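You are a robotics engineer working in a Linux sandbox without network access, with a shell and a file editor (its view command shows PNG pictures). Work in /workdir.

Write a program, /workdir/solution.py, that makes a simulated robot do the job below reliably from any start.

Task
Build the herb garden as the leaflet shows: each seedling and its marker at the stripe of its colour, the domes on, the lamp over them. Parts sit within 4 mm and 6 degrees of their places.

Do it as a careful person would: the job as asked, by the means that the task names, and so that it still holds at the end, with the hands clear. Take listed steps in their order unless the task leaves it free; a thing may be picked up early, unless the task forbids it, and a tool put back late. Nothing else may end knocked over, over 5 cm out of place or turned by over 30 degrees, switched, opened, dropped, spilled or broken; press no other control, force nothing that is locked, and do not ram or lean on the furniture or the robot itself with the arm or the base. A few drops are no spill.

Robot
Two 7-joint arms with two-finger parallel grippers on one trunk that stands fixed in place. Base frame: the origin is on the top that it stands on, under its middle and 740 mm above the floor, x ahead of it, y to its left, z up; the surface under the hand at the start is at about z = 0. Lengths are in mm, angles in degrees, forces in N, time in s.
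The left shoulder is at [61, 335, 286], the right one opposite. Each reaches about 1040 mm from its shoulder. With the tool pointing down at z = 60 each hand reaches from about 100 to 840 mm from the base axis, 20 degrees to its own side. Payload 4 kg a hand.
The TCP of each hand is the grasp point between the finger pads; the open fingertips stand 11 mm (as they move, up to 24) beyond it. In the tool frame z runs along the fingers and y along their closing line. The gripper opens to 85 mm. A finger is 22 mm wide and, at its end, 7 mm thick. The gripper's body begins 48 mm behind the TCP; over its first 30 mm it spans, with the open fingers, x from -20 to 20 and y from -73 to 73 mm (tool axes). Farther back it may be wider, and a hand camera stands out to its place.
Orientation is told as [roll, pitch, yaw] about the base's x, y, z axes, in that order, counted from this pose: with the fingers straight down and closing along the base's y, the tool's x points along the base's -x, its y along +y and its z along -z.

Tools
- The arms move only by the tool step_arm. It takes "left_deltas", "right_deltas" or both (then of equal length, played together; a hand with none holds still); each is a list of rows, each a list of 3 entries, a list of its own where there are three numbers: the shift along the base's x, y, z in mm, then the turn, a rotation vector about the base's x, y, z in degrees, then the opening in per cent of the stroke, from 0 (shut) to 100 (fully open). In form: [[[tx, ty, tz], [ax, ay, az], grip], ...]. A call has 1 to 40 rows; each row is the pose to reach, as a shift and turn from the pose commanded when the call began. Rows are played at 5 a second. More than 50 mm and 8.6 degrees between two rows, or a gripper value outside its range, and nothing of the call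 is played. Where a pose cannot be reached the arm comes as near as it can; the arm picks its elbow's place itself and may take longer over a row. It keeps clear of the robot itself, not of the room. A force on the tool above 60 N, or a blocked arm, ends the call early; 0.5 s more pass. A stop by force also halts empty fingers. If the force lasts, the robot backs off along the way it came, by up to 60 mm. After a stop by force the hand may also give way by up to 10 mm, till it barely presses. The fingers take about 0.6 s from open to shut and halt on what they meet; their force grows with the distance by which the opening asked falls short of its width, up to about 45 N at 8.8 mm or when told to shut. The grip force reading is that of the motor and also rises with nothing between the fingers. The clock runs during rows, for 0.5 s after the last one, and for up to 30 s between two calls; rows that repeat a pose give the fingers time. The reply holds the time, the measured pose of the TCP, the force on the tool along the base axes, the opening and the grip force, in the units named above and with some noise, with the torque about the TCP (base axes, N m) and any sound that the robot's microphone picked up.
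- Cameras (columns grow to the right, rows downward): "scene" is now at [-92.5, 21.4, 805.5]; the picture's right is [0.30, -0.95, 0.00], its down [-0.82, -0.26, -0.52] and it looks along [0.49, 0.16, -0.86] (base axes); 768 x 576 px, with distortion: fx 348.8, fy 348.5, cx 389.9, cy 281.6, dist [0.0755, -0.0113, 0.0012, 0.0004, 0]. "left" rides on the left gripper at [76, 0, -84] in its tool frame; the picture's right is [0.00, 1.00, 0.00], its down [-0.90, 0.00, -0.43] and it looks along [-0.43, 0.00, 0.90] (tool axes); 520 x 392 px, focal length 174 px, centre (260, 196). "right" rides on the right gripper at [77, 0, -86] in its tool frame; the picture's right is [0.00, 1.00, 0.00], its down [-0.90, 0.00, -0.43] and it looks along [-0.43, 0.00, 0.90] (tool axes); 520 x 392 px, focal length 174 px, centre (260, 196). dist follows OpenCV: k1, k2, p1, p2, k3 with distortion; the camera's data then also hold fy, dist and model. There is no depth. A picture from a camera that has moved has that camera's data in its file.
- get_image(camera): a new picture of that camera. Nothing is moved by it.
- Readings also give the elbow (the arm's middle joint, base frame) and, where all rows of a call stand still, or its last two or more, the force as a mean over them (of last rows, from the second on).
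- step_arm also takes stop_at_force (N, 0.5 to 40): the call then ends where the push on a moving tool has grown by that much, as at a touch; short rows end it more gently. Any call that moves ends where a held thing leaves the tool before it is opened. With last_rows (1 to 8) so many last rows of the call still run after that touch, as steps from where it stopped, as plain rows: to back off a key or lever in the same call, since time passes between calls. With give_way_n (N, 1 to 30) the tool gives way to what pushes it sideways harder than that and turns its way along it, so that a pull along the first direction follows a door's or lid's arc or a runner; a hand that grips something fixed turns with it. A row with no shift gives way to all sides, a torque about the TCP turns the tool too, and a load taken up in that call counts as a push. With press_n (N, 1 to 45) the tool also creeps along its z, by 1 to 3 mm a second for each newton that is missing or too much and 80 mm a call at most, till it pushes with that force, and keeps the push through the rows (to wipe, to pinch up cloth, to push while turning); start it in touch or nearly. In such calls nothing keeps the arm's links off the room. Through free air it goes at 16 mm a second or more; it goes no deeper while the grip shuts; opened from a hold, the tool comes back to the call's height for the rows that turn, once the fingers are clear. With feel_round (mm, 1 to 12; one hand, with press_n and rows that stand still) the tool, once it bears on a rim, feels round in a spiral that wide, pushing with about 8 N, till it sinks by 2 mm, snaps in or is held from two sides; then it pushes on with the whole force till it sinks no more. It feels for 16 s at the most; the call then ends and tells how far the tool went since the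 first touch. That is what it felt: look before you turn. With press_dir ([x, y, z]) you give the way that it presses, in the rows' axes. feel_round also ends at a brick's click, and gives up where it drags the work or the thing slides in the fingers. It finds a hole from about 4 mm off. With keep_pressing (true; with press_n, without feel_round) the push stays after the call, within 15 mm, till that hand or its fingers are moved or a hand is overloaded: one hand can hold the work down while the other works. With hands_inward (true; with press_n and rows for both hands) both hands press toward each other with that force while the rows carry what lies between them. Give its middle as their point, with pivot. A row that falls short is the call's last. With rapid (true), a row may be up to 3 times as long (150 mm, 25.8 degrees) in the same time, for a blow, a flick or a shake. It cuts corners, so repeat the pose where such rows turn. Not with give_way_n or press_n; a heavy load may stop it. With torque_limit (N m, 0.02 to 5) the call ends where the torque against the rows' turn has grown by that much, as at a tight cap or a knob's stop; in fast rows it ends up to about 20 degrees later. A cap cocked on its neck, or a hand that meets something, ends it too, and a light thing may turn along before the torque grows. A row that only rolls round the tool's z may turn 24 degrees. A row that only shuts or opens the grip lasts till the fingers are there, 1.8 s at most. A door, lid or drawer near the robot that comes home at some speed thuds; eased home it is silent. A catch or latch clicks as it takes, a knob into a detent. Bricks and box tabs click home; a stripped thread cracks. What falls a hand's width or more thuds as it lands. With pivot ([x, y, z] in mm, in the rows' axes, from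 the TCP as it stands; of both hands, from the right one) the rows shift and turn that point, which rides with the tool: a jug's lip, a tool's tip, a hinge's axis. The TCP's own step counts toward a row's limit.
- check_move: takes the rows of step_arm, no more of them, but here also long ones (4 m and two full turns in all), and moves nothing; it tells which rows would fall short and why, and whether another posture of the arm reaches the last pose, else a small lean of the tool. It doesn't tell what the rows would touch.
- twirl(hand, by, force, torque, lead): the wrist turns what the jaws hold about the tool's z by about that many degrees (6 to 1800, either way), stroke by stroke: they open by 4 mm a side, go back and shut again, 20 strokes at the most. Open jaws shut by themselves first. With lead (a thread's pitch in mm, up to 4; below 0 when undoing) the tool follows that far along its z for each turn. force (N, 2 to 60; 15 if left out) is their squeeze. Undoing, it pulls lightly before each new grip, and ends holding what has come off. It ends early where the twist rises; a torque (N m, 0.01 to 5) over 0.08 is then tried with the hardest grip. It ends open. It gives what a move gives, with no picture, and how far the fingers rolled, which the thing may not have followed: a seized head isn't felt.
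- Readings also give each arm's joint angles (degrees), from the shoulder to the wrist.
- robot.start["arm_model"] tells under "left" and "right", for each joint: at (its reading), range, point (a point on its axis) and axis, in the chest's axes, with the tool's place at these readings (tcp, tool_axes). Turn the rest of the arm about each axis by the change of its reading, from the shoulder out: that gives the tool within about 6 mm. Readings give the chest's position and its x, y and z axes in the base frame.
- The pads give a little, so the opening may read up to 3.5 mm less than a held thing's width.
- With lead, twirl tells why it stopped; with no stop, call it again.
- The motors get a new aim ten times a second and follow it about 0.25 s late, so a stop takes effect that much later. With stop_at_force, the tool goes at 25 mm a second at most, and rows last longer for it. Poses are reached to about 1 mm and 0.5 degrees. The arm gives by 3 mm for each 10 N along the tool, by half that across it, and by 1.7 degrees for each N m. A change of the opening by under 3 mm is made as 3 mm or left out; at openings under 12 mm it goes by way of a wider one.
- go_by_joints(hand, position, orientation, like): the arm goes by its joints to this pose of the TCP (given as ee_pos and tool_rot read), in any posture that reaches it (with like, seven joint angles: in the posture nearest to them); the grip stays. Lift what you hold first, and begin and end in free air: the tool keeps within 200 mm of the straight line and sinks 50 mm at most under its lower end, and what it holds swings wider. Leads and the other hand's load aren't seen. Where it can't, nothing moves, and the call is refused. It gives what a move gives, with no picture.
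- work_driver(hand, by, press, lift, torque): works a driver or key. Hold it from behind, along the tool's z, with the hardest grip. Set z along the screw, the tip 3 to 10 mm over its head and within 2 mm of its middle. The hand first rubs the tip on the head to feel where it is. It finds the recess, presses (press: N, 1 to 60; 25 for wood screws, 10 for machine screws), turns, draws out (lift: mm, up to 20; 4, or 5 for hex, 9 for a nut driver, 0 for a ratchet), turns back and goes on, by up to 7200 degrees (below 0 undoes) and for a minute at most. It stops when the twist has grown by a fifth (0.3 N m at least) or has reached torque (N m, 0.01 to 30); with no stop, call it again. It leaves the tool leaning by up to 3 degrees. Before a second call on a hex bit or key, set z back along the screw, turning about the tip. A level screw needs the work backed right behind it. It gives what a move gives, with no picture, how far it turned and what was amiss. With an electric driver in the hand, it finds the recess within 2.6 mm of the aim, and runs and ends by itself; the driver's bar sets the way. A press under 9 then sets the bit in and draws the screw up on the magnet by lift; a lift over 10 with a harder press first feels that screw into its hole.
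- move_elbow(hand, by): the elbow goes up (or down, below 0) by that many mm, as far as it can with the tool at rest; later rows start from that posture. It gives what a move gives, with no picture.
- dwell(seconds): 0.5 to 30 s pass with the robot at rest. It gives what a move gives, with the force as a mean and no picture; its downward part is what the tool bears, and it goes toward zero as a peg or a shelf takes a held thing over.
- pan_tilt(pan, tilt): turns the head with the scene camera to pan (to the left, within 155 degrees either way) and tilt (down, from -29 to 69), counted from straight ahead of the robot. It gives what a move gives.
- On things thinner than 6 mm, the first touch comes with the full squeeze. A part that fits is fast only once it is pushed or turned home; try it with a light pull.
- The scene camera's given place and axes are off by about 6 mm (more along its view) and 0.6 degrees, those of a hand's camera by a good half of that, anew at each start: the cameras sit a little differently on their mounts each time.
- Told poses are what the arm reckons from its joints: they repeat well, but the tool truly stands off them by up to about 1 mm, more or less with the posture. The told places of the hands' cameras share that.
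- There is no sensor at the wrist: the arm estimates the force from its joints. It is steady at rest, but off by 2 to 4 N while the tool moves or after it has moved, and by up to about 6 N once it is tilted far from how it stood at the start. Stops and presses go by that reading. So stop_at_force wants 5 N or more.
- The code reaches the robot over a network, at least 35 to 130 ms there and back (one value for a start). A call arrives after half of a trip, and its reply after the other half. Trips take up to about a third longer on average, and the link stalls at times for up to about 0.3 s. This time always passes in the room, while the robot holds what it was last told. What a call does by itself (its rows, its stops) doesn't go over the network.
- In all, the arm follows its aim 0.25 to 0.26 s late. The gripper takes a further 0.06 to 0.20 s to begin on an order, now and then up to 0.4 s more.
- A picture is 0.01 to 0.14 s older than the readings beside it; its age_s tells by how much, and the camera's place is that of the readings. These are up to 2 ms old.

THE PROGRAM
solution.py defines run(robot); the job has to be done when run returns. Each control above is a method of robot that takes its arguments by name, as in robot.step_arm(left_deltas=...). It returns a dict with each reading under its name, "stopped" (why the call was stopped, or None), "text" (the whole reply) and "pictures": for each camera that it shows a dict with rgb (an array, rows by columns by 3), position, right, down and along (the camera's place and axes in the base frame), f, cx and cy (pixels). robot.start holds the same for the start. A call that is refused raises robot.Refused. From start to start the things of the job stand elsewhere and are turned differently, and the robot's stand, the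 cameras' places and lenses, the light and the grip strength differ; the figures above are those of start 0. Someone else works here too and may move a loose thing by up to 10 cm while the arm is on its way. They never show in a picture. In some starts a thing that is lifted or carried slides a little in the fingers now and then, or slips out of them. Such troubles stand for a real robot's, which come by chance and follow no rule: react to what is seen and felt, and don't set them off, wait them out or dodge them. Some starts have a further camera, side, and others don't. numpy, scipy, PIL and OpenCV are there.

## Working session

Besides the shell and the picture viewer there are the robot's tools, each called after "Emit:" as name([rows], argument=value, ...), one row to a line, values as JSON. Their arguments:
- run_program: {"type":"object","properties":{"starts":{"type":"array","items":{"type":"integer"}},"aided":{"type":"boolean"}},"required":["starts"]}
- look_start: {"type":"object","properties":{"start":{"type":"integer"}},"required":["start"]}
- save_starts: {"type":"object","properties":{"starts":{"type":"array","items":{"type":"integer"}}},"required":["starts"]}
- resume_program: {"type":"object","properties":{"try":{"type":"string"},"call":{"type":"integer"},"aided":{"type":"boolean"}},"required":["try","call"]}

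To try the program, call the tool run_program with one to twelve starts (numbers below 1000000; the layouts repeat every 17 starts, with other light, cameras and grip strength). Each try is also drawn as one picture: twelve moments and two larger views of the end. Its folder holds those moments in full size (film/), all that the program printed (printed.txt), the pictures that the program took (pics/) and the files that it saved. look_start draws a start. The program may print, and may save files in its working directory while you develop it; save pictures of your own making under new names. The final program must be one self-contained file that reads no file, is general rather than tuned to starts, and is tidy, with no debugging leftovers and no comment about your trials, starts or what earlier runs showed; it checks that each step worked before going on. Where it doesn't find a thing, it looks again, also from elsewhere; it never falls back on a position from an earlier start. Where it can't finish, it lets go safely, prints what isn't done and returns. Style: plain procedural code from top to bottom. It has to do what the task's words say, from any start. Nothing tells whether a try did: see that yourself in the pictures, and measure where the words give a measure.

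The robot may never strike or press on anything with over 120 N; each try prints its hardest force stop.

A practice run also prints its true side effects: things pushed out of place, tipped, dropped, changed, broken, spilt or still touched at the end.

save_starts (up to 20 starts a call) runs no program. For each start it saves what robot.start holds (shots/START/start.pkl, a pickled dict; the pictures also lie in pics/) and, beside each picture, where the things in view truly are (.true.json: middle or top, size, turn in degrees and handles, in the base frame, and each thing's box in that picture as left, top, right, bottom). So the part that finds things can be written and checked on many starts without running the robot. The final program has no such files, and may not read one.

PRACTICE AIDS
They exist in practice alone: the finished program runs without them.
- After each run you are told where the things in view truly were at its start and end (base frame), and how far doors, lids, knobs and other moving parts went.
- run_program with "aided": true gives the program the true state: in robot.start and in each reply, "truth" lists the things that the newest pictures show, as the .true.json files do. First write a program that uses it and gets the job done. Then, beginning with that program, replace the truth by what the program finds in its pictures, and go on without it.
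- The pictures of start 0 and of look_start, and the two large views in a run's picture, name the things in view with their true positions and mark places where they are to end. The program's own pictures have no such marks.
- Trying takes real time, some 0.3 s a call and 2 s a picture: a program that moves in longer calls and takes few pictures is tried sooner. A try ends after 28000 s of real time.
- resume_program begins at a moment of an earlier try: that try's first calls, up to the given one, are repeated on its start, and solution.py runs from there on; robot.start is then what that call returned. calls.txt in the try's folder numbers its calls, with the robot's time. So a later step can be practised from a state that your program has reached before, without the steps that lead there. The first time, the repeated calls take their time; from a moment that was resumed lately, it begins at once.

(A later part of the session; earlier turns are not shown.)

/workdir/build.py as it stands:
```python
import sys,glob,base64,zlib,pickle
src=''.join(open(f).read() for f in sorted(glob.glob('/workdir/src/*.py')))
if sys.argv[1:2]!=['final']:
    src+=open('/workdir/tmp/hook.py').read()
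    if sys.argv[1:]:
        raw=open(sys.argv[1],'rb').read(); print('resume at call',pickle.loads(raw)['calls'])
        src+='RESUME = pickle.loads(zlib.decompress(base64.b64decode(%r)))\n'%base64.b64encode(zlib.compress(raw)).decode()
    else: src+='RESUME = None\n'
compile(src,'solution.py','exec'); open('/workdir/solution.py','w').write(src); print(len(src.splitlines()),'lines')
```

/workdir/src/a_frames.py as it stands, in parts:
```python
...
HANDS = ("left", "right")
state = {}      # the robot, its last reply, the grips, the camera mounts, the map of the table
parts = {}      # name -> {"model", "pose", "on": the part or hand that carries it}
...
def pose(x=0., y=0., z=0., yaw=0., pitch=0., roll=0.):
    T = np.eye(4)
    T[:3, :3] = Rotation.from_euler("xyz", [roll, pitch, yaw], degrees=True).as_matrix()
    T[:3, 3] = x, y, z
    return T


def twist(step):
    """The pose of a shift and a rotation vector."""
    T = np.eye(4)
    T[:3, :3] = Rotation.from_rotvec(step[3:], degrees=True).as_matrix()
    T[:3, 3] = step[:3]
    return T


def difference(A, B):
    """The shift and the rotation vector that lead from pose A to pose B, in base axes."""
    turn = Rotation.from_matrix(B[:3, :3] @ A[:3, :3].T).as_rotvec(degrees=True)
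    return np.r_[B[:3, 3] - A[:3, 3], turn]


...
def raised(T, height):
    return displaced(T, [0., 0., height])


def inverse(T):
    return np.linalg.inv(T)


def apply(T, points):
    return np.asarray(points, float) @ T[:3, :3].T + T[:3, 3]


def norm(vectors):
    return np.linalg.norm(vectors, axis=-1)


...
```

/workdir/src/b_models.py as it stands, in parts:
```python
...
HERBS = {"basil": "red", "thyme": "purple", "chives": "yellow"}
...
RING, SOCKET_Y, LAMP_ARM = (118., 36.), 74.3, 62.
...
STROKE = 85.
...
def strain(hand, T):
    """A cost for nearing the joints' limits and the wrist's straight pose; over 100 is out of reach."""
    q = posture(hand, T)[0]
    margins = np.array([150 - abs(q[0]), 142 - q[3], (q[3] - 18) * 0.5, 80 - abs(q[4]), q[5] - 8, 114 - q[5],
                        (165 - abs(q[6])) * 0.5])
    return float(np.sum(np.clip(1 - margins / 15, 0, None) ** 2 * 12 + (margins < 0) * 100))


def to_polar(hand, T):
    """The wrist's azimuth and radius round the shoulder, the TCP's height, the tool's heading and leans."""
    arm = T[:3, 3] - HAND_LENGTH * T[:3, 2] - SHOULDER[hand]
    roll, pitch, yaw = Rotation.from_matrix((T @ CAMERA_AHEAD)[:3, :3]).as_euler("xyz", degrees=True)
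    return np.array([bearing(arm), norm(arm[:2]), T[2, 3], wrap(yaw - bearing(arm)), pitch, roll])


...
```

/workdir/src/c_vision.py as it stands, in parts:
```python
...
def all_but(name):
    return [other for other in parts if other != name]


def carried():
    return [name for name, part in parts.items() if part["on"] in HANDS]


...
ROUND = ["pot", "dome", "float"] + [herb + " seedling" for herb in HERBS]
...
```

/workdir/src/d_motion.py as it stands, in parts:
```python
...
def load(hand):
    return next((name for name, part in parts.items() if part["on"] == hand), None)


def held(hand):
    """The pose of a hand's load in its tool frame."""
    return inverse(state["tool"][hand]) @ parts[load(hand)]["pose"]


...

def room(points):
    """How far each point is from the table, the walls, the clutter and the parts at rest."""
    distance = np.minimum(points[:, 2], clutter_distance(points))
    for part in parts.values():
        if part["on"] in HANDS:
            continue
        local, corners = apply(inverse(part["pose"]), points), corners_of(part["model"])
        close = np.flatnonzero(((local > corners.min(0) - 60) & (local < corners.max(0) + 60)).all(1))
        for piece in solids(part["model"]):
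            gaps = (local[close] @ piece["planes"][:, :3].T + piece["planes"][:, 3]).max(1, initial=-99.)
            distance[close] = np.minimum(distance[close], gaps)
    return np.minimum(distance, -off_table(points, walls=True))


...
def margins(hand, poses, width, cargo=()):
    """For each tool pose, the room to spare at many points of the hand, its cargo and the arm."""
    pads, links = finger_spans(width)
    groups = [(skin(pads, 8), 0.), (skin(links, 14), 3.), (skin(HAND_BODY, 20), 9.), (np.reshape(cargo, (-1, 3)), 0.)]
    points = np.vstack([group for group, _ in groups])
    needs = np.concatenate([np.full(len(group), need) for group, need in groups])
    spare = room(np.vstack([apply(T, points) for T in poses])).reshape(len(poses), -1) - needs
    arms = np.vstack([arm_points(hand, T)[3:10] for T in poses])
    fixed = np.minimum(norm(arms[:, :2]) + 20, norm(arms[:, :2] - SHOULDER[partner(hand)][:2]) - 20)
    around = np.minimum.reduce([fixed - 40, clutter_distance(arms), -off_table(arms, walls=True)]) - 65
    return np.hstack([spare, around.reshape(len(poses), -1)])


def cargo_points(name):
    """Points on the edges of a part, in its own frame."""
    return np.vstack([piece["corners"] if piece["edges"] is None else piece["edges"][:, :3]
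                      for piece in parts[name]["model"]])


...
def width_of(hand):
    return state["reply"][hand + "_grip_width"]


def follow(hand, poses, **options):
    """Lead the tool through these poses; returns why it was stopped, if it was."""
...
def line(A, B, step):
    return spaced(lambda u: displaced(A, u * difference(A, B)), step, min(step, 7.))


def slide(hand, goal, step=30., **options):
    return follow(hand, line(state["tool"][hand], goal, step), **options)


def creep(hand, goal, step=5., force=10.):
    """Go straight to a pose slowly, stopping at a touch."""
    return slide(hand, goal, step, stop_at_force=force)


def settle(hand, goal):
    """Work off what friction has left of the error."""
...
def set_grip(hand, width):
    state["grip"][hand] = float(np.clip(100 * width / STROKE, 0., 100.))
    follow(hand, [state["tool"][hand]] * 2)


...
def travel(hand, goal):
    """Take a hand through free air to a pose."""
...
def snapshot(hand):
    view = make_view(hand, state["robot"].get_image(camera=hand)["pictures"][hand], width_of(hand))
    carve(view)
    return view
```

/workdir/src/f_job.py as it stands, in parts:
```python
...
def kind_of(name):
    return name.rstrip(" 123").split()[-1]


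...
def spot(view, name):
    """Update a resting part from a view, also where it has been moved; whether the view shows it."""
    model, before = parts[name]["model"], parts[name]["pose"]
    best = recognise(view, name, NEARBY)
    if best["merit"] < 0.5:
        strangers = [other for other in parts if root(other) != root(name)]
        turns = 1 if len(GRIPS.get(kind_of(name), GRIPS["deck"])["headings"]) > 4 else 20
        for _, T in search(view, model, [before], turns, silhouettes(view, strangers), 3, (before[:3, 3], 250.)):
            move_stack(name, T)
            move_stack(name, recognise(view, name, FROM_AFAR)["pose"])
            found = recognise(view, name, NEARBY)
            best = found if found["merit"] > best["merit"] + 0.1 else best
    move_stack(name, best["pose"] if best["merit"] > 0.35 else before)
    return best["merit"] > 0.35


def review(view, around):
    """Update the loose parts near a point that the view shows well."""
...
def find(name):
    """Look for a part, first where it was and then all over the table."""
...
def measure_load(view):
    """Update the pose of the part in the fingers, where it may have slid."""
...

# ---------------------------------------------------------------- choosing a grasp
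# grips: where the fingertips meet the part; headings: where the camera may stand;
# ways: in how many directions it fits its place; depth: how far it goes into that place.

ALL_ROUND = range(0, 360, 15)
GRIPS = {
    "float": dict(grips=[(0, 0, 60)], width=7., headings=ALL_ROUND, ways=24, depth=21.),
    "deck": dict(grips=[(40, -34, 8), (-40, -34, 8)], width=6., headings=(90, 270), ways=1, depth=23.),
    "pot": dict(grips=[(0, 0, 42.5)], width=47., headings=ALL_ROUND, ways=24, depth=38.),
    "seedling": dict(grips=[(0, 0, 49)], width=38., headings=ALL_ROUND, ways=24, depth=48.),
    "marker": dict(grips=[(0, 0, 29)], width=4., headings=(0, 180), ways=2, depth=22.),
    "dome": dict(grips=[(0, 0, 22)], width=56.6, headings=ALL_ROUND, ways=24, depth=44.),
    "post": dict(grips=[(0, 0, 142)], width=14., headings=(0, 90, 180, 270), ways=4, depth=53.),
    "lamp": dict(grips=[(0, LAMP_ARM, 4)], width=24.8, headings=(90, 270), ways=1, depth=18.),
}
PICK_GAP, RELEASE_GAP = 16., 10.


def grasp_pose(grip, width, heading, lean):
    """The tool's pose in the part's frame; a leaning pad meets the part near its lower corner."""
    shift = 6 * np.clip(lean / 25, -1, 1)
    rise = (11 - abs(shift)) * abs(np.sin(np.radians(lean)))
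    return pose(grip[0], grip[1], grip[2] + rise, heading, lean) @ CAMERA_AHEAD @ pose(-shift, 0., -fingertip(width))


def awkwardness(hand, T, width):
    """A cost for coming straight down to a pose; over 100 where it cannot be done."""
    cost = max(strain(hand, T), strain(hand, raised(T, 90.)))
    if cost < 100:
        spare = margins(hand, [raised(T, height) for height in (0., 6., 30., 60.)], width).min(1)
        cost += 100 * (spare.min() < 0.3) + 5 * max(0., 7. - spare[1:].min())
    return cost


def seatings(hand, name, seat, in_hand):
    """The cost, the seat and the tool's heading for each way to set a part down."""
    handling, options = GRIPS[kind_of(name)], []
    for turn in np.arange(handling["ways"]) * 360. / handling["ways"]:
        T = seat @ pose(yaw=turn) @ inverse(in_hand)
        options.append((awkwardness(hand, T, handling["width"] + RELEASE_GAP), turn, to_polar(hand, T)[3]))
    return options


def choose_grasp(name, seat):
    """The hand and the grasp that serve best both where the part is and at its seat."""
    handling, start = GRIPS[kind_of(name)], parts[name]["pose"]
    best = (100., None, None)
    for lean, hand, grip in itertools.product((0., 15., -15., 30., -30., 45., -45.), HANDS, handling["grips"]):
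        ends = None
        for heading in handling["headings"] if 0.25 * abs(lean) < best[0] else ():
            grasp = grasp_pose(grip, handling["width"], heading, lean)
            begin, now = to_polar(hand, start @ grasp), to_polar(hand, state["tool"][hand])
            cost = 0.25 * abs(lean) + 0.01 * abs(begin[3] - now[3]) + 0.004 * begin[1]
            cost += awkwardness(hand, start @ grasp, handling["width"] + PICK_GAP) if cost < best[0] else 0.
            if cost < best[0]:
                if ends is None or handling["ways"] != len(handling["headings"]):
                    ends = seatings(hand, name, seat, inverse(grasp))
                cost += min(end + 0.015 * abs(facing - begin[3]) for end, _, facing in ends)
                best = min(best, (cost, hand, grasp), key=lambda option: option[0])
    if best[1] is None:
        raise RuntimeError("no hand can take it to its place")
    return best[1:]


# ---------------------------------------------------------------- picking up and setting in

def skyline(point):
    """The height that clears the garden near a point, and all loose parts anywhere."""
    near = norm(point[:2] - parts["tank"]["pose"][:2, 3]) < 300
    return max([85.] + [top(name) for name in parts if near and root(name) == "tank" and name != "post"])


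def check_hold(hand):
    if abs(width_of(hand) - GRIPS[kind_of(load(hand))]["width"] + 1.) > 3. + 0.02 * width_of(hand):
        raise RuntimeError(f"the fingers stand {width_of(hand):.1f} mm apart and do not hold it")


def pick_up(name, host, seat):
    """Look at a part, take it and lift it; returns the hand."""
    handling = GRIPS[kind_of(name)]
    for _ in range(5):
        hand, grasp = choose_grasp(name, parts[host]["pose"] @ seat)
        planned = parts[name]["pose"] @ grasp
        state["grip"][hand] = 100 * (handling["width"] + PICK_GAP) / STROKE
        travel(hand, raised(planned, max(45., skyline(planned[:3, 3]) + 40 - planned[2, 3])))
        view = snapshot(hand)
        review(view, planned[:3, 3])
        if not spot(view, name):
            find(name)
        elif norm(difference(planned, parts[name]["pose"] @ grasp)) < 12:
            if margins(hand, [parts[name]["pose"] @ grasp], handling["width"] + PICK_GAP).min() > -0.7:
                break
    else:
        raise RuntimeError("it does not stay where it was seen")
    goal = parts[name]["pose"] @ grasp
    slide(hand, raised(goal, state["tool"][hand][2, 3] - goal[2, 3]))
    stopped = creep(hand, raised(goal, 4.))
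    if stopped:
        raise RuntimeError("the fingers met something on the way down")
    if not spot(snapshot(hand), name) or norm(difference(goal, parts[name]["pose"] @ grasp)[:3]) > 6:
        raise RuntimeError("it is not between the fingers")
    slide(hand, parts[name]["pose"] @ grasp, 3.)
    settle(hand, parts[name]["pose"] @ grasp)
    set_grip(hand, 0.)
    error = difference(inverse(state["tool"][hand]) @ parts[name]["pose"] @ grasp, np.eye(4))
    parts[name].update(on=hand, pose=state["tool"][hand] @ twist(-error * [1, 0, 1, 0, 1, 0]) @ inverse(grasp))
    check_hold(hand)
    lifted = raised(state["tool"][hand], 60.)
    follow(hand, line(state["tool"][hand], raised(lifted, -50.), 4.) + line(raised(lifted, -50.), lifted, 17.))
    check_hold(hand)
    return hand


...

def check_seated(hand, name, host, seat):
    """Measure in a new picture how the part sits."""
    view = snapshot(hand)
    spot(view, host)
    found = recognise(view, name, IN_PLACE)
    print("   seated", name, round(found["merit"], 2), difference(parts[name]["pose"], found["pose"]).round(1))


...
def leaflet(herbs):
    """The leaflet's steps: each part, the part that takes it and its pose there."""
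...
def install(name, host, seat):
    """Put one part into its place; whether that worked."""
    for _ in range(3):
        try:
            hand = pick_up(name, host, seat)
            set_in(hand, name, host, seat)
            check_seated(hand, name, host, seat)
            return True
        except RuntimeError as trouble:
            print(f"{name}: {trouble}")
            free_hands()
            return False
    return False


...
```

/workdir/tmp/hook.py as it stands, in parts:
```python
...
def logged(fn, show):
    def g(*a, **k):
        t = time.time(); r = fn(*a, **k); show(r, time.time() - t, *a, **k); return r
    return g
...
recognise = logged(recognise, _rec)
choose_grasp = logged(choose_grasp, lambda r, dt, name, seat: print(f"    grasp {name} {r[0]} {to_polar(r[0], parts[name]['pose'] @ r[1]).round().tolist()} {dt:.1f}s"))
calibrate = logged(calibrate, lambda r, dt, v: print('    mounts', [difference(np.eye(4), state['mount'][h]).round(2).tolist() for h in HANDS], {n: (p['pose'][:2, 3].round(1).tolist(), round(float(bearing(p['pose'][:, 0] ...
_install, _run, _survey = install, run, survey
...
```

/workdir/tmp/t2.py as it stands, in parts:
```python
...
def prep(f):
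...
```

```bash
cd /workdir; python3 - <<'E'
p='/workdir/src/b_models.py'; s=open(p).read()
s=s.replace("142 - q[3]","143.5 - q[3]")
open(p,'w').write(s)
p='/workdir/src/f_job.py'; s=open(p).read()
def sub(a,b,new):
    global s
    i=s.index(a); j=s.index(b,i) if b else len(s); s=s[:i]+new+s[j:]
s=s.replace('''turns = 1 if len(GRIPS.get(kind_of(name), GRIPS["deck"])["headings"]) > 4 else 20''','''turns = 1 if name.rstrip(" 123") in ROUND else 20''')
sub('# ---------------------------------------------------------------- choosing a grasp','def grasp_pose','''# ---------------------------------------------------------------- choosing a grasp

# Where the fingertips meet a part, its width there and the sides on which the camera may stand.
ALL_ROUND = range(0, 360, 15)
GRIPS = {
    "float": [((0, 0, 60), 7., ALL_ROUND)],
    "deck": [((x, -34, 8), 6., (90, 270)) for x in (40, -40)],
    "pot": [((0, 0, 42.5), 47., ALL_ROUND)],
    "seedling": [((0, 0, 49), 38., ALL_ROUND)],
    "marker": [((0, 0, 29), 4., (0, 180))],
    "dome": [((0, 0, 22), 56.6, ALL_ROUND)],
    "post": [((0, 0, 142), 14., (0, 90, 180, 270))],
    "lamp": [((0, y, 4), 24.8, (90, 270)) for y in (LAMP_ARM, 36)] + [((x, 0, 4), 32., (0, 180)) for x in (32, -32)],
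}
# In how many directions a part fits its place, and how far it goes into it.
WAYS = {"float": 24, "deck": 1, "pot": 24, "seedling": 24, "marker": 2, "dome": 24, "post": 4, "lamp": 1}
DEPTH = {"float": 21., "deck": 23., "pot": 38., "seedling": 48., "marker": 22., "dome": 44., "post": 53., "lamp": 18.}
LEANS = (0., 15., -15., 30., -30., 45., -45.)
PICK_GAP, RELEASE_GAP = 16., 10.


''')
sub('def awkwardness','# ---------------------------------------------------------------- picking up','''def awkwardness(hand, T, width):
    """A cost for coming straight down to a pose; over 100 where it cannot be done."""
    azimuth, radius = to_polar(hand, T)[:2]
    cost = max(strain(hand, T), strain(hand, raised(T, 90.)))
    cost += 0.02 * max(0., radius - 480) + 0.1 * max(0., abs(azimuth) - 55)
    if cost < 100:
        spare = margins(hand, [raised(T, height) for height in (0., 6., 30., 60.)], width).min(1)
        cost += 100 * (spare.min() < 0.3) + 5 * max(0., 7. - spare[1:].min())
    return cost


def seatings(hand, name, seat, in_hand, width):
    """The cost, the part's turn and the tool's heading for each way to set a part down."""
    options = []
    for turn in np.linspace(0., 360., WAYS[kind_of(name)], endpoint=False):
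        T = seat @ pose(yaw=turn) @ inverse(in_hand)
        options.append((awkwardness(hand, T, width + RELEASE_GAP), turn, to_polar(hand, T)[3]))
    return options


def choose_grasp(name, start, seat):
    """The hand, grasp and width that serve best both at a part's start and at its seat; None if none does."""
    least, best = 100., None
    for lean, hand, (rank, (grip, width, headings)) in itertools.product(LEANS, HANDS, enumerate(GRIPS[kind_of(name)])):
        ends, now = None, to_polar(hand, state["tool"][hand])[3]
        for heading in headings:
            grasp = grasp_pose(grip, width, heading, lean)
            facing = to_polar(hand, start @ grasp)[3]
            cost = 0.25 * abs(lean) + rank + 0.01 * abs(facing - now)
            cost += awkwardness(hand, start @ grasp, width + PICK_GAP) if cost < least else 0.
            if cost < least:
                if ends is None or WAYS[kind_of(name)] != len(headings):
                    ends = seatings(hand, name, seat, inverse(grasp), width)
                cost += min(end + 0.015 * abs(there - facing) for end, _, there in ends)
                if cost < least:
                    least, best = cost, (hand, grasp, width)
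    return best


def halfway_place(name, seat):
    """A free place on the table to which the part can be taken, and from which it can reach its seat."""
    start, outline_points = parts[name]["pose"], cargo_points(name)
    spots = sorted(itertools.product(np.arange(140., 560., 60.), np.arange(-660., 700., 60.)),
                   key=lambda spot: norm(spot - start[:2, 3]) + 0.5 * norm(spot - seat[:2, 3]))
    others, tried = all_but(name), 0
    for (x, y), yaw in itertools.product(spots, np.arange(0., 360. / WAYS[kind_of(name)], 45.)):
        place = pose(x, y, 0., yaw)
        if tried < 40 and room(apply(place, outline_points * [1, 1, 0]) + [0., 0., 25.], others).min() > 24:
            tried += 1
            if choose_grasp(name, start, place) and choose_grasp(name, place, seat):
                return place
    raise RuntimeError("no hand can take it to its place")


''')
sub('def check_hold','def check_seated','''def check_hold(hand):
    if abs(width_of(hand) - parts[load(hand)]["width"] + 1.) > 3. + 0.02 * width_of(hand):
        raise RuntimeError(f"the fingers stand {width_of(hand):.1f} mm apart and do not hold it")


def pick_up(name, seat):
    """Look at a part, take it with a grasp that suits its seat and lift it; returns the hand."""
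    for _ in range(5):
        choice = choose_grasp(name, parts[name]["pose"], seat)
        if choice is None:
            raise RuntimeError("no grasp suits it where it is now")
        hand, grasp, width = choice
        planned = parts[name]["pose"] @ grasp
        state["grip"][hand] = 100 * (width + PICK_GAP) / STROKE
        travel(hand, raised(planned, max(45., skyline(planned[:3, 3]) + 40 - planned[2, 3])))
        view = snapshot(hand)
        review(view, planned[:3, 3])
        if not spot(view, name):
            find(name)
        elif norm(difference(planned, parts[name]["pose"] @ grasp)) < 12:
            if margins(hand, [parts[name]["pose"] @ grasp], width + PICK_GAP).min() > -0.7:
                break
    else:
        raise RuntimeError("it does not stay where it was seen")
    goal = parts[name]["pose"] @ grasp
    slide(hand, raised(goal, state["tool"][hand][2, 3] - goal[2, 3]))
    if creep(hand, raised(goal, 4.)):
        raise RuntimeError("the fingers met something on the way down")
    if not spot(snapshot(hand), name) or norm(difference(goal, parts[name]["pose"] @ grasp)[:3]) > 6:
        raise RuntimeError("it is not between the fingers")
    slide(hand, parts[name]["pose"] @ grasp, 3.)
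    settle(hand, parts[name]["pose"] @ grasp)
    set_grip(hand, 0.)
    off = difference(np.eye(4), inverse(state["tool"][hand]) @ parts[name]["pose"] @ grasp)
    squared = state["tool"][hand] @ twist(off * [1, 0, 1, 0, 1, 0]) @ inverse(grasp)
    parts[name].update(on=hand, pose=squared, width=width)
    check_hold(hand)
    withdraw(hand, 60.)
    check_hold(hand)
    return hand


def set_in(hand, name, host, seat):
    """Carry the part over its seat, measure both, lower it home and let go."""
    depth, width = DEPTH[kind_of(name)] if host != "robot" else 0., parts[name]["width"]
    for _ in range(4):
        heading = to_polar(hand, state["tool"][hand])[3]
        options = seatings(hand, name, parts[host]["pose"] @ seat, held(hand), width)
        cost, turn, _ = min(options, key=lambda option: option[0] + 0.015 * abs(option[2] - heading))
        if cost >= 100:
            raise RuntimeError("its place cannot be reached with this hold")
        planned = parts[host]["pose"] @ seat @ pose(yaw=turn)
        hover = max(depth + 25, skyline(planned[:3, 3]) + 18 - planned[2, 3])
        travel(hand, raised(planned, hover) @ inverse(held(hand)))
        check_hold(hand)
        view = snapshot(hand)
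        measure_load(view)
        if host != "robot" and not spot(view, host):
            raise RuntimeError(f"the {host} is not where it was")
        if norm(difference(planned, parts[host]["pose"] @ seat @ pose(yaw=turn))) < 12:
            break
    seat = seat @ pose(yaw=turn)

    def goal(height):
        return raised(parts[host]["pose"] @ seat, height) @ inverse(held(hand))

    slide(hand, goal(hover - 10))
    if creep(hand, goal(depth + 6)):
        raise RuntimeError("it met something above its place")
    view = snapshot(hand)
    measure_load(view)
    if host != "robot":
        spot(view, host)
    slide(hand, goal(depth + 3))
    settle(hand, goal(depth + 3))
    lower_home(hand, goal)
    set_grip(hand, width + RELEASE_GAP)
    parts[name].update(on=host if host != "robot" else None, pose=parts[host]["pose"] @ seat)
    withdraw(hand, 55.)


def lower_home(hand, goal):
    creep(hand, goal(8.), 4., 8.) or creep(hand, goal(-8.), 2., 8.)
    print("   depth", difference(goal(0.), state["tool"][hand]).round(1))
    if state["tool"][hand][2, 3] > goal(0.)[2, 3] + 4:
        follow(hand, [state["tool"][hand]] * 2, press_n=12., feel_round=4., press_dir=[0., 0., -1.])
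        print("   depth", difference(goal(0.), state["tool"][hand]).round(1), {k: v for k, v in state["reply"].items() if len(k) > 22})


def withdraw(hand, height):
    """Go straight up, gently at first."""
    here = state["tool"][hand]
    follow(hand, line(here, raised(here, 12.), 5.) + line(raised(here, 12.), raised(here, height), 18.))


''')
s=s.replace('''            hand = pick_up(name, host, seat)
            set_in(hand, name, host, seat)
''','''            if not choose_grasp(name, parts[name]["pose"], parts[host]["pose"] @ seat):
                place = halfway_place(name, parts[host]["pose"] @ seat)
                set_in(pick_up(name, place), name, "robot", place)
            hand = pick_up(name, parts[host]["pose"] @ seat)
            set_in(hand, name, host, seat)
''')
open(p,'w').write(s)
p='/workdir/src/d_motion.py'; s=open(p).read()
s=s.replace('''def room(points):
    """How far each point is from the table, the walls, the clutter and the parts at rest."""''','''def room(points, names):
    """How far each point is from the table, the walls, the clutter and those of these parts that rest."""''').replace('''    for part in parts.values():
        if part["on"] in HANDS:
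            continue
''','''    for part in (parts[name] for name in names if name not in carried()):
''').replace("for T in poses])).reshape(len(poses), -1) - needs","for T in poses]), parts).reshape(len(poses), -1) - needs")
open(p,'w').write(s)
p='/workdir/tmp/hook.py'; s=open(p).read()
sub('choose_grasp = logged','calibrate = ','''choose_grasp = logged(choose_grasp, lambda r, dt, name, start, seat: print(f"    grasp {name} " + (f"{r[0]} {to_polar(r[0], start @ r[1]).round().tolist()} at {r[1][:3, 3].round().tolist()}" if r else "NONE") + f" {dt:.1f}s"))
''')
open(p,'w').write(s)
E
cat > tmp/t3.py <<'E'
exec(open('/workdir/tmp/t2.py').read().split("if __name__")[0])
for f in sys.argv[1:]:
    prep(f); print(f)
    for name,host,seat in leaflet(list(HERBS)):
        choose_grasp(name,parts[name]['pose'],parts[host]['pose']@seat)
        parts[name].update(on=host,pose=parts[host]['pose']@seat)
E
python3 tmp/t3.py runs/008_start0 runs/008_start3 runs/008_start5 | grep -E "deck|lamp|post|runs|NONE|float" | cut -c1-150; python3 build.py
```

```text
runs/008_start0
    grasp float left [8.0, 318.0, 84.0, 0.0, 0.0, 0.0] at [0.0, 0.0, 84.0] 0.3s
    grasp deck left [74.0, 314.0, 35.0, 4.0, 15.0, 0.0] at [40.0, -37.0, 34.0] 0.1s
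    grasp post left [48.0, 414.0, 174.0, 124.0, 30.0, 0.0] at [-0.0, -7.0, 169.0] 0.2s
    grasp lamp left [16.0, 394.0, 28.0, 81.0, 45.0, 0.0] at [-44.0, 0.0, 28.0] 0.7s
runs/008_start3
    grasp float left [-35.0, 500.0, 86.0, -50.0, -15.0, 0.0] at [0.0, 3.0, 86.0] 1.8s
    grasp deck right [66.0, 473.0, 33.0, -10.0, 0.0, 0.0] at [40.0, -34.0, 32.0] 0.1s
    grasp post left [-18.0, 444.0, 172.0, 4.0, -0.0, 0.0] at [0.0, 0.0, 166.0] 0.1s
    grasp lamp right [-19.0, 432.0, 29.0, -74.0, 45.0, -0.0] at [44.0, 0.0, 28.0] 0.4s
    mounts [[3.7, 2.97, 3.05, -0.42, -0.01, 0.07], [1.46, -4.28, -8.52, -0.22, -0.0, -0.08]] {'robot': ([0.0, 0.0], 0.0, 0), 'tank': ([224.8, -31.5], 
runs/008_start5
    grasp float right [80.0, 468.0, 87.0, -97.0, 30.0, -0.0] at [6.0, -3.0, 87.0] 1.5s
    grasp deck right [80.0, 581.0, 32.0, -81.0, 0.0, 0.0] at [40.0, -34.0, 32.0] 0.1s
    grasp post left [13.0, 271.0, 172.0, -17.0, 0.0, 0.0] at [0.0, 0.0, 166.0] 0.0s
    grasp lamp right [33.0, 365.0, 30.0, -122.0, 15.0, 0.0] at [35.0, 0.0, 29.0] 0.6s
1490 lines
```

Emit:
run_program(starts=[4], aided=true)

```text
start 4: the program ran to its end; ended at 381 s after 233 calls; force stops 0; side effects: none; picture: runs/009_start4/film.png
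truly, at the start (base frame, mm): herb garden tank middle [327.0, -23.0, 31.0], turned -90.0 degrees; water level float middle [160.0, 59.0, 37.0], turned -168.0 degrees; planting deck middle [302.0, 349.0, 11.0], turned 108.0 degrees; wick pot middle [183.0, -118.0, 26.0], turned -97.0 degrees; basil seedling middle [371.0, -363.0, 40.0], turned 142.0 degrees; basil marker middle [511.0, 150.0, 33.0], turned -88.0 degrees; seedling dome middle [490.0, -263.0, 30.0], turned -100.0 degrees; wick pot middle [270.0, -287.0, 26.0], turned -116.0 degrees; thyme seedling middle [287.0, -550.0, 40.0], turned 92.0 degrees; thyme marker middle [507.0, 254.0, 33.0], turned -88.0 degrees; seedling dome middle [651.0, -351.0, 30.0], turned 3.0 degrees; wick pot middle [306.0, -461.0, 26.0], turned 48.0 degrees; chives seedling middle [388.0, -211.0, 40.0], turned 180.0 degrees; chives marker middle [509.0, 202.0, 33.0], turned -88.0 degrees; seedling dome middle [593.0, -457.0, 30.0], turned -10.0 degrees; lamp post middle [505.0, 304.0, 101.0], turned -88.0 degrees
truly, at the end (base frame, mm): herb garden tank middle [330.0, -14.0, 31.0], turned -90.0 degrees; water level float middle [354.0, -134.0, 45.0], turned 150.0 degrees; planting deck middle [319.0, -14.0, 63.0], turned -90.0 degrees; wick pot middle [330.0, -13.0, 46.0], turned -78.0 degrees; basil seedling middle [331.0, 66.0, 64.0], turned -154.0 degrees; basil marker middle [511.0, 150.0, 33.0], turned -88.0 degrees; seedling dome middle [490.0, -263.0, 30.0], turned -100.0 degrees; wick pot middle [330.0, 66.0, 46.0], turned -98.0 degrees; thyme seedling middle [331.0, -14.0, 64.0], turned -177.0 degrees; thyme marker middle [507.0, 254.0, 33.0], turned -88.0 degrees; seedling dome middle [651.0, -351.0, 30.0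], turned 3.0 degrees; wick pot middle [331.0, -93.0, 46.0], turned 120.0 degrees; chives seedling middle [332.0, -94.0, 64.0], turned -162.0 degrees; chives marker middle [509.0, 202.0, 33.0], turned -88.0 degrees; seedling dome middle [593.0, -457.0, 30.0], turned -10.0 degrees; lamp post middle [505.0, 304.0, 101.0], turned -88.0 degrees
e tool changed by as much as was asked; the commanded pose now lies on the row's line, as far along as the tool got
   depth [0.5 0.2 1.1 0.  0.3 0.1]
  #228 step r t370 n2 [332.1, -93.6, 97.0] [-0.5, 0.2, -104.5] F[1.2, -1.3, -1.3] w48.3 q[34, 26, -8, 119, 6, 35, 29] 
  #229 step r t371 n6 [331.9, -94.1, 151.8] [-0.5, 0.2, -104.5] F[-0.2, -0.2, -3.2] w48.3 q[32, 20, -10, 116, 4, 45, 31] 
  #230 picture right
    rec deck sp3.0 m0.92 s0.92 n249 d[0.1, -0.3, -0.5, -0.0, -0.0, -0.1]
    rec chives seedling sp2.0 m0.98 s0.98 n48 d[0.2, -0.1, 0.6, -0.2, 0.1, 0.0]
   seated chives seedling 0.98 [ 0.2 -0.1  0.6 -0.2  0.1  0. ]
== basil marker call 230 t 371 wall 612
    grasp basil marker NONE 0.2s
    grasp basil marker NONE 0.1s
    grasp basil marker NONE 0.1s
    grasp basil marker NONE 0.1s
    grasp basil marker NONE 0.1s
    grasp basil marker NONE 0.1s
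    grasp basil marker NONE 0.1s
    grasp basil marker NONE 0.1s
    grasp basil marker NONE 0.1s
    grasp basil marker NONE 0.1s
    grasp basil marker NONE 0.1s
    grasp basil marker NONE 0.1s
    grasp basil marker NONE 0.1s
    grasp basil marker NONE 0.1s
    grasp basil marker NONE 0.1s
    grasp basil marker NONE 0.1s
    grasp basil marker NONE 0.1s
    grasp basil marker NONE 0.1s
    grasp basil marker NONE 0.1s
    grasp basil marker NONE 0.1s
    grasp basil marker NONE 0.1s
    grasp basil marker NONE 0.1s
    grasp basil marker NONE 0.1s
    grasp basil marker NONE 0.1s
    grasp basil marker NONE 0.1s
    grasp basil marker NONE 0.1s
    grasp basil marker NONE 0.1s
    grasp basil marker NONE 0.1s
    grasp basil marker NONE 0.1s
    grasp basil marker NONE 0.1s
    grasp basil marker NONE 0.1s
    grasp basil marker NONE 0.1s
    grasp basil marker NONE 0.1s
    grasp basil marker NONE 0.1s
    grasp basil marker NONE 0.1s
    grasp basil marker NONE 0.1s
    grasp basil marker NONE 0.1s
    grasp basil marker NONE 0.1s
    grasp basil marker NONE 0.1s
    grasp basil marker NONE 0.1s
    grasp basil marker NONE 0.1s
basil marker: no hand can take it to its place
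  #231 step l t378 n2 [360.3, 439.4, 330.0] [0.0, -0.1, 110.0] F[0.8, 0.4, 0.3] w67.3 q[-19, 2, 1, 101, 0, 78, 90] 
  #232 step r t379 n2 [331.9, -94.1, 151.6] [-0.5, 0.2, -104.5] F[-0.2, -0.4, -2.7] w58.5 q[32, 20, -10, 116, 4, 45, 31] 
  #233 step r t381 n7 [332.0, -93.9, 222.3] [-0.5, 0.2, -104.5] F[0.2, 0.5, -2.5] w58.5 q[31, 13, -11, 108, 2, 58, 32] 
Not done: the basil marker and all steps after it.
== end t 381 wall 627
```

```bash
cd /workdir; sed 's/the push on the tool changed.*/PUSH/' runs/009_start4/printed.txt | cut -c1-190 | head -135
```

```text
  #1 go_b r t3 n0 [389.6, -330.4, 330.1] [0.0, 0.1, -80.0] F[0.2, -1.6, -1.2] w85.3 q[-6, 3, -6, 99, 0, 78, 100] 
  #2 go_b l t6 n0 [389.9, 330.2, 329.9] [-0.1, 0.1, 80.1] F[-0.3, 0.6, -0.8] w85.3 q[-2, 3, -2, 99, 0, 78, 100] 
  #3 picture left
  #4 picture right
  #5 step l t9 n8 [366.3, 72.7, 330.1] [0.1, -0.3, 139.9] F[0.2, 0.7, -1.1] w85.3 q[71, 14, 40, 89, -9, 81, 10] 
  #6 picture left
  #7 step l t13 n17 [493.8, 253.8, 330.2] [0.0, 0.0, -90.1] F[0.9, -1.3, 0.0] w85.3 q[54, 29, 72, 82, -27, 88, -73] 
  #8 picture left
  #9 step l t16 n12 [389.1, 329.6, 330.2] [0.2, 0.5, -179.9] F[1.1, -0.3, -0.8] w85.3 q[51, 2, 54, 101, -2, 77, 4] 
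  #10 picture left
  #11 step r t19 n8 [366.5, -72.8, 330.1] [-0.1, 0.0, -140.3] F[1.5, -1.0, -2.1] w85.3 q[71, 14, 40, 89, -9, 80, 10] 
  #12 picture right
  #13 step r t23 n17 [493.8, -254.3, 329.4] [0.2, -0.3, 90.0] F[2.2, -0.4, -1.5] w85.3 q[53, 29, 72, 82, -28, 88, -73] 
  #14 picture right
  #15 step r t26 n12 [389.8, -329.9, 330.8] [-0.2, 0.3, -179.5] F[0.7, -0.5, -2.8] w85.3 q[51, 2, 54, 100, -2, 78, 4] 
  #16 picture right
  #17 step l t50 n15 [324.2, -22.6, 190.0] [-0.4, -0.1, 179.9] F[0.6, -1.1, -0.1] w85.3 q[80, 28, 40, 98, -20, 61, -34] 
  #18 picture left
  #19 step l t55 n16 [315.5, -26.1, 171.0] [0.2, -0.1, 79.9] F[-0.3, -0.8, -1.7] w85.3 q[65, 26, 16, 100, -8, 55, 54] 
  #20 picture left
  #21 step l t59 n16 [308.0, -20.4, 189.9] [0.0, 0.2, -20.1] F[0.2, -0.5, -0.3] w85.3 q[48, 24, -9, 100, 4, 57, 141] 
  #22 picture left
  #23 step l t64 n20 [379.1, 330.3, 330.8] [-0.2, -0.1, 90.4] F[1.3, -1.0, -0.2] w85.3 q[17, 1, 18, 101, 0, 78, 90] 
  #24 step r t67 n14 [323.3, -22.9, 189.7] [0.2, 0.1, -179.9] F[0.2, -0.1, -1.6] w85.3 q[78, 23, 40, 106, -17, 57, -32] 
  #25 picture right
  #26 step r t71 n16 [315.2, -21.8, 171.2] [0.0, -0.2, -80.3] F[0.4, -1.3, -0.6] w85.3 q[62, 22, 16, 107, -7, 52, 57] 
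  #27 picture right
  #28 step r t74 n13 [307.4, -23.1, 190.0] [0.2, -0.1, 0.0] F[0.4, -0.1, -2.5] w85.3 q[49, 19, -2, 107, 1, 54, 128] 
  #29 picture right
    mounts [[1.07, 0.06, 1.37, 0.27, -0.24, -0.46], [-0.09, -0.63, 0.29, -0.34, -0.13, -0.37]] {'robot': ([0.0, 0.0], 0.0, 0), 'tank': ([315.3, -23.5], -90.0, 14), 'deck': ([302.2, 348.8], 1
== float call 29 t 74 wall 138
    grasp float right [76.0, 402.0, 85.0, 132.0, -0.0, -0.0] at [0.0, 0.0, 84.0] 0.6s
    grasp float right [76.0, 402.0, 85.0, 132.0, -0.0, -0.0] at [0.0, 0.0, 84.0] 0.5s
  #30 step r t86 n7 [159.6, 59.3, 129.6] [-0.3, 0.5, 27.3] F[1.0, -1.2, -1.8] w22.4 q[68, 27, -10, 109, 6, 45, 126] 
  #31 picture right
    rec pot 2 sp3.0 m0.93 s0.93 n182 d[-0.6, -0.1, 0.3, 0.1, 0.0, -0.0]
    rec float sp3.0 m0.84 s0.84 n86 d[-0.4, -0.6, -0.1, 0.0, 0.0, 0.0]
    rec float sp3.0 m0.85 s0.85 n86 d[0.0, 0.0, -0.1, 0.0, -0.0, -0.0]
  #32 step r t88 n1 [159.5, 59.3, 129.5] [-0.1, -0.3, 27.3] F[1.1, -0.6, -1.1] w22.4 q[68, 26, -10, 110, 7, 44, 125] 
  #33 step r t90 n9 [159.6, 58.3, 87.8] [0.1, 0.2, 27.3] F[1.0, 0.5, -2.1] w22.4 q[68, 31, -10, 112, 8, 37, 124] 
  #34 picture right
    rec float sp3.0 m0.80 s0.80 n94 d[0.4, 0.7, -0.2, -0.0, -0.0, -0.0]
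  #35 step r t91 n2 [159.4, 59.6, 85.1] [0.3, -0.4, 27.2] F[-0.7, -0.8, -1.8] w22.4 q[69, 31, -10, 113, 9, 36, 123] 
  #36 step r t92 n1 [159.7, 59.6, 84.6] [0.2, -0.2, 27.2] F[-0.8, 0.5, -2.9] w22.4 q[68, 31, -10, 113, 8, 36, 124] 
  #37 step r t92 n1 [160.9, 59.7, 83.7] [-0.2, 0.0, 27.2] F[-0.3, 0.3, -1.3] w22.4 q[68, 32, -10, 112, 9, 37, 124] 
  #38 step r t93 n1 [160.0, 59.2, 84.0] [0.3, 0.2, 27.7] F[1.4, -1.8, -2.0] w22.4 q[68, 32, -10, 113, 8, 36, 124] 
  #39 step r t95 n2 [160.2, 59.5, 84.2] [0.2, 0.2, 27.7] F[1.2, -0.8, -2.7] w6.8 q[68, 32, -10, 112, 8, 37, 124] 
  #40 step r t97 n6 [159.6, 59.0, 144.6] [0.3, 0.2, 27.6] F[0.6, 0.6, -2.0] w6.8 q[66, 25, -13, 109, 7, 47, 126] 
  #41 step r t100 n12 [351.6, -141.8, 186.9] [-0.3, -0.1, -15.0] F[0.4, 0.1, -2.9] w6.8 q[36, 14, 4, 115, -1, 51, 133] 
  #42 picture right
    rec float sp1.2 m0.93 s0.93 n65 d[-0.1, 0.5, -0.2, 0.1, -0.1, 0.0]
    rec float sp6.0 m0.96 s0.96 n64 d[0.5, 0.4, -0.7, -0.4, -2.0, 0.0]
    rec tank sp3.0 m0.93 s0.93 n183 d[-0.4, 0.5, -0.0, 0.0, -0.0, -0.0]
  #43 step r t101 n1 [351.5, -139.8, 177.7] [0.1, 0.5, -15.0] F[0.7, -0.1, -1.8] w6.8 q[36, 15, 4, 115, -2, 50, 134] 
  #44 step r t104 n13 [350.8, -140.4, 113.9] [-0.5, 0.4, -15.0] F[0.3, -1.2, -1.9] w6.8 q[36, 22, 5, 121, -3, 38, 135] 
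  #45 picture right
    rec float sp1.2 m0.94 s0.94 n66 d[0.2, 0.2, -0.4, -0.1, -0.4, 0.0]
    rec float sp6.0 m0.95 s0.95 n65 d[0.5, 0.1, -0.6, -0.5, -1.9, 0.0]
    rec tank sp3.0 m0.89 s0.89 n135 d[0.2, -0.7, 0.2, -0.0, -0.1, -0.0]
  #46 step r t105 n1 [351.7, -141.4, 113.3] [0.1, 0.5, -15.1] F[-0.1, -0.7, -1.5] w6.8 q[36, 22, 4, 121, -3, 37, 136] 
  #47 step r t106 n1 [351.6, -141.4, 112.0] [-0.1, 1.0, -15.0] F[0.5, -0.7, -1.7] w6.8 q[35, 23, 4, 121, -4, 38, 136] 
  #48 step r t107 n1 [351.2, -141.6, 111.7] [0.0, 0.5, -15.0] F[0.1, -1.1, -1.9] w6.8 q[36, 23, 4, 121, -3, 37, 136] 
  #49 step r t108 n1 [352.2, -141.5, 112.8] [-0.6, 0.9, -15.0] F[-1.1, -1.4, -1.8] w6.8 q[36, 23, 4, 120, -3, 38, 136] 
  #50 step r t109 n5 [351.7, -141.2, 96.3] [0.0, 0.5, -15.0] F[0.6, -2.1, -2.3] w6.8 q[35, 25, 4, 122, -3, 34, 136] 
  #51 step r t111 n8 [351.5, -141.6, 92.1] [0.0, 0.6, -15.0] F[1.6, -2.1, -0.7] w6.8 q[35, 25, 3, 122, -3, 33, 136] stopped in row 5 (right hand): the force on the tool changed by as much as
   depth [-0.2 -0.1  3.8  0.1 -0.1  0. ]
  #52 step r t112 n2 [351.4, -141.6, 92.0] [0.0, 0.6, -15.0] F[1.8, -1.9, -1.8] w16.7 q[35, 25, 3, 122, -3, 33, 136] 
  #53 step r t114 n6 [351.4, -140.9, 147.4] [0.0, 0.5, -15.0] F[1.0, -0.8, -2.0] w16.7 q[35, 18, 3, 118, -2, 44, 134] 
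  #54 picture right
    rec tank sp3.0 m0.92 s0.92 n172 d[-0.1, -0.1, -0.4, -0.0, -0.0, 0.0]
    rec float sp2.0 m0.10 s0.87 n32 d[-0.1, -0.2, 0.3, -0.0, -0.4, 0.0]
   seated float 0.1 [-0.1 -0.2  0.3 -0.  -0.4  0. ]
== deck call 54 t 114 wall 203
    grasp deck left [15.0, 353.0, 35.0, 3.0, 15.0, 0.0] at [40.0, -37.0, 34.0] 0.1s
    grasp deck left [15.0, 353.0, 35.0, 3.0, 15.0, 0.0] at [40.0, -37.0, 34.0] 0.1s
  #55 step l t119 n21 [324.0, 399.0, 125.0] [-0.3, -15.1, -161.5] F[0.3, 1.5, 0.2] w22.1 q[6, 24, 28, 121, -12, 54, 12] 
  #56 picture left
    rec deck sp3.0 m0.86 s0.86 n463 d[-0.2, 0.7, -0.1, -0.0, -0.0, 0.0]
    rec deck sp3.0 m0.86 s0.86 n463 d[-0.0, 0.0, -0.0, -0.0, -0.0, 0.0]
  #57 step l t120 n1 [325.0, 398.8, 125.3] [0.2, -15.1, -161.7] F[-0.4, 1.2, 0.3] w22.1 q[5, 24, 28, 120, -13, 54, 13] 
  #58 step l t124 n18 [323.8, 399.1, 38.4] [0.2, -15.2, -161.6] F[-0.1, 1.1, -0.3] w22.1 q[0, 36, 22, 125, -20, 38, 19] 
  #59 picture left
    rec deck sp3.0 m0.90 s0.90 n348 d[0.1, -0.4, -0.4, 0.0, 0.1, -0.0]
  #60 step l t125 n2 [324.7, 399.3, 33.9] [0.0, -14.7, -161.2] F[0.3, 0.2, -0.3] w22.1 q[0, 37, 22, 125, -21, 37, 19] 
  #61 step l t126 n1 [324.6, 398.3, 34.0] [-0.2, -15.0, -161.6] F[0.2, 0.3, 0.3] w22.1 q[0, 37, 22, 125, -21, 38, 19] 
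  #62 step l t127 n1 [323.5, 399.0, 33.9] [-0.1, -15.0, -161.5] F[0.3, 0.1, -0.3] w22.1 q[0, 37, 22, 125, -21, 38, 19] 
  #63 step l t128 n1 [325.0, 399.0, 34.6] [-0.1, -14.9, -161.6] F[-0.2, -0.1, 0.3] w22.1 q[0, 37, 22, 125, -21, 38, 19] 
  #64 step l t129 n2 [325.0, 398.8, 34.5] [-0.1, -14.9, -161.6] F[0.3, 0.0, 0.5] w6.1 q[0, 37, 22, 125, -21, 38, 19] 
  #65 step l t131 n6 [324.4, 398.8, 94.8] [0.0, -15.2, -161.6] F[-0.4, 0.0, -2.0] w6.1 q[4, 28, 26, 122, -15, 48, 14] 
  #66 step r t136 n17 [379.9, -330.7, 329.7] [0.1, 0.1, -90.4] F[1.1, 0.0, -3.1] w16.7 q[17, 1, 18, 101, 0, 78, 91] 
  #67 step l t144 n39 [277.7, -64.0, 137.8] [-0.1, -14.8, 0.3] F[0.4, -1.1, -2.0] w6.1 q[58, 29, -18, 107, 33, 46, 83] 
  #68 picture left
    rec deck sp1.2 m0.90 s0.90 n358 d[1.0, -0.2, 0.2, -0.2, -0.1, -0.1]
    rec deck sp6.0 m0.90 s0.90 n358 d[1.0, -0.2, 0.2, -0.2, -0.1, -0.1]
    rec tank sp3.0 m0.62 s0.62 n96 d[1.2, 1.5, 0.1, 0.0, 0.0, -0.1]
  #69 step l t145 n1 [277.7, -61.8, 128.6] [0.3, -14.7, -0.3] F[0.6, -0.7, -1.2] w6.1 q[58, 30, -18, 108, 34, 45, 83] 
  #70 step l t146 n2 [277.7, -62.9, 119.2] [0.1, -14.8, 0.1] F[0.2, -0.6, -2.7] w6.1 q[58, 31, -17, 108, 35, 43, 81] 
  #71 picture left
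    rec deck sp1.2 m0.89 s0.89 n358 d[-0.1, -0.1, 0.0, -0.1, -0.0, -0.0]
    rec deck sp6.0 m0.89 s0.89 n358 d[-0.1, -0.1, 0.0, -0.1, -0.0, -0.0]
    rec tank sp3.0 m0.72 s0.72 n94 d[-0.2, 0.1, -0.5, 0.0, 0.0, -0.1]
  #72 step l t147 n1 [278.2, -61.9, 115.2] [0.1, -14.8, 0.2] F[0.6, -1.1, -2.0] w6.1 q[59, 31, -16, 108, 34, 42, 82] 
  #73 step l t148 n1 [277.0, -62.5, 116.1] [0.5, -14.8, 0.1] F[0.4, -0.9, -2.4] w6.1 q[59, 31, -16, 108, 34, 43, 82] 
  #74 step l t149 n1 [278.3, -61.9, 115.4] [0.4, -14.7, -0.4] F[0.1, -1.2, -2.0] w6.1 q[59, 31, -16, 108, 34, 43, 82] 
  #75 step l t150 n1 [277.1, -63.3, 115.2] [0.3, -14.6, 0.1] F[-0.1, -1.5, -2.2] w6.1 q[59, 31, -16, 108, 34, 43, 82] 
  #76 step l t151 n5 [277.6, -61.7, 97.3] [0.3, -14.6, 0.1] F[0.2, -0.7, -1.7] w6.1 q[60, 33, -15, 109, 36, 40, 80] 
  #77 step l t153 n8 [278.7, -62.2, 95.5] [0.0, -15.1, 0.2] F[0.3, -1.8, -2.4] w6.1 q[60, 33, -14, 110, 37, 39, 79] stopped in row 5 (left hand): the force on the tool changed by as much as 
   depth [ 1.   0.1  6.  -0.2 -0.4  0.2]
  #78 step l t168 n2 [281.7, -53.6, 85.4] [-0.1, -14.8, 0.6] F[-8.4, -3.4, 7.9] w6.1 q[59, 34, -14, 111, 38, 37, 77] 
   depth [ 4.   8.7 -4.1 -0.3 -0.1  0.5] {"left joints allow a turn about the tool's z of": [120.0, -280.0], 'the left tool went since the first touch': [4.0, 9.0, -4.9]}
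  #79 step l t170 n2 [281.7, -53.5, 85.3] [0.0, -14.8, 0.5] F[-0.2, -1.5, 0.7] w16.0 q[59, 34, -15, 111, 38, 37, 77] 
  #80 step l t172 n6 [286.8, -51.3, 137.3] [-0.2, -14.7, 0.5] F[-0.7, -2.2, -0.4] w16.0 q[55, 28, -19, 108, 34, 45, 84] 
  #81 picture left
    rec tank sp3.0 m0.60 s0.60 n106 d[4.9, 3.0, -0.8, -0.0, 0.0, 2.1]
    rec deck sp2.0 m0.89 s0.89 n339 d[-0.7, 6.0, -2.8, -0.1, 0.2, -1.6]
   seated deck 0.89 [-0.7  6.  -2.8 -0.1  0.2 -1.6]
== pot 1 call 81 t 172 wall 320
    grasp pot 1 left [-71.0, 652.0, 64.0, -111.0, 0.0, -0.0] at [0.0, 0.0, 64.0] 0.5s
    grasp pot 1 left [-71.0, 652.0, 64.0, -111.0, 0.0, -0.0] at [0.0, 0.0, 64.0] 0.5s
  #82 step r t176 n6 [304.4, -535.7, 330.1] [0.0, 0.2, -130.2] F[1.5, -0.7, -2.4] w16.7 q[-5, 1, 37, 102, -1, 78, 92] 
  #83 step l t178 n8 [269.8, -287.6, 125.4] [0.2, -0.3, -1.8] F[-0.5, -0.2, 0.2] w63.6 q[62, 59, -26, 49, 23, 77, 100] 
  #84 picture left
    rec pot 1 sp3.0 m0.86 s0.86 n164 d[0.5, 0.2, -0.2, 0.0, 0.0, 0.0]
    rec pot 2 sp3.0 m0.88 s0.88 n183 d[1.0, 0.4, -0.5, -0.0, 0.0, 0.0]
    rec pot 3 sp3.0 m0.70 s0.70 n185 d[0.2, 0.5, -0.2, 0.1, -0.0, 0.0]
    rec thyme seedling sp3.0 m0.95 s0.95 n116 d[0.7, 0.3, -0.1, -0.0, 0.0, -0.0]
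    rec pot 1 sp3.0 m0.87 s0.87 n165 d[0.0, 0.0, -0.1, 0.0, 0.0, 0.0]
  #85 step l t179 n1 [270.7, -287.3, 125.0] [0.2, 0.3, -1.8] F[-0.1, -0.3, -0.1] w63.6 q[62, 59, -26, 48, 23, 77, 100] 
  #86 step l t182 n12 [270.3, -287.3, 67.0] [-0.2, -0.2, -1.7] F[0.1, 0.3, -0.2] w63.6 q[62, 62, -26, 53, 24, 69, 98] 
  #87 picture left
    rec pot 1 sp3.0 m0.77 s0.77 n169 d[-0.4, 0.2, 0.1, 0.0, 0.1, 0.0]
  #88 step l t183 n2 [270.3, -287.7, 63.8] [0.2, 0.3, -1.7] F[-0.1, 0.2, -0.5] w63.6 q[62, 63, -26, 52, 24, 70, 99] 
  #89 step l t184 n1 [270.5, -287.0, 63.9] [0.2, 0.3, -2.2] F[-0.1, -0.4, -0.8] w63.6 q[62, 63, -26, 52, 24, 70, 99] 
  #90 step l t185 n1 [270.4, -286.9, 63.4] [-0.1, -0.1, -1.8] F[-0.2, -0.5, -0.6] w63.6 q[62, 62, -26, 53, 24, 69, 98] 
  #91 step l t185 n1 [269.8, -287.2, 62.9] [-0.1, 0.0, -1.8] F[-0.4, -0.2, -0.6] w63.6 q[62, 62, -26, 53, 24, 69, 98] 
```

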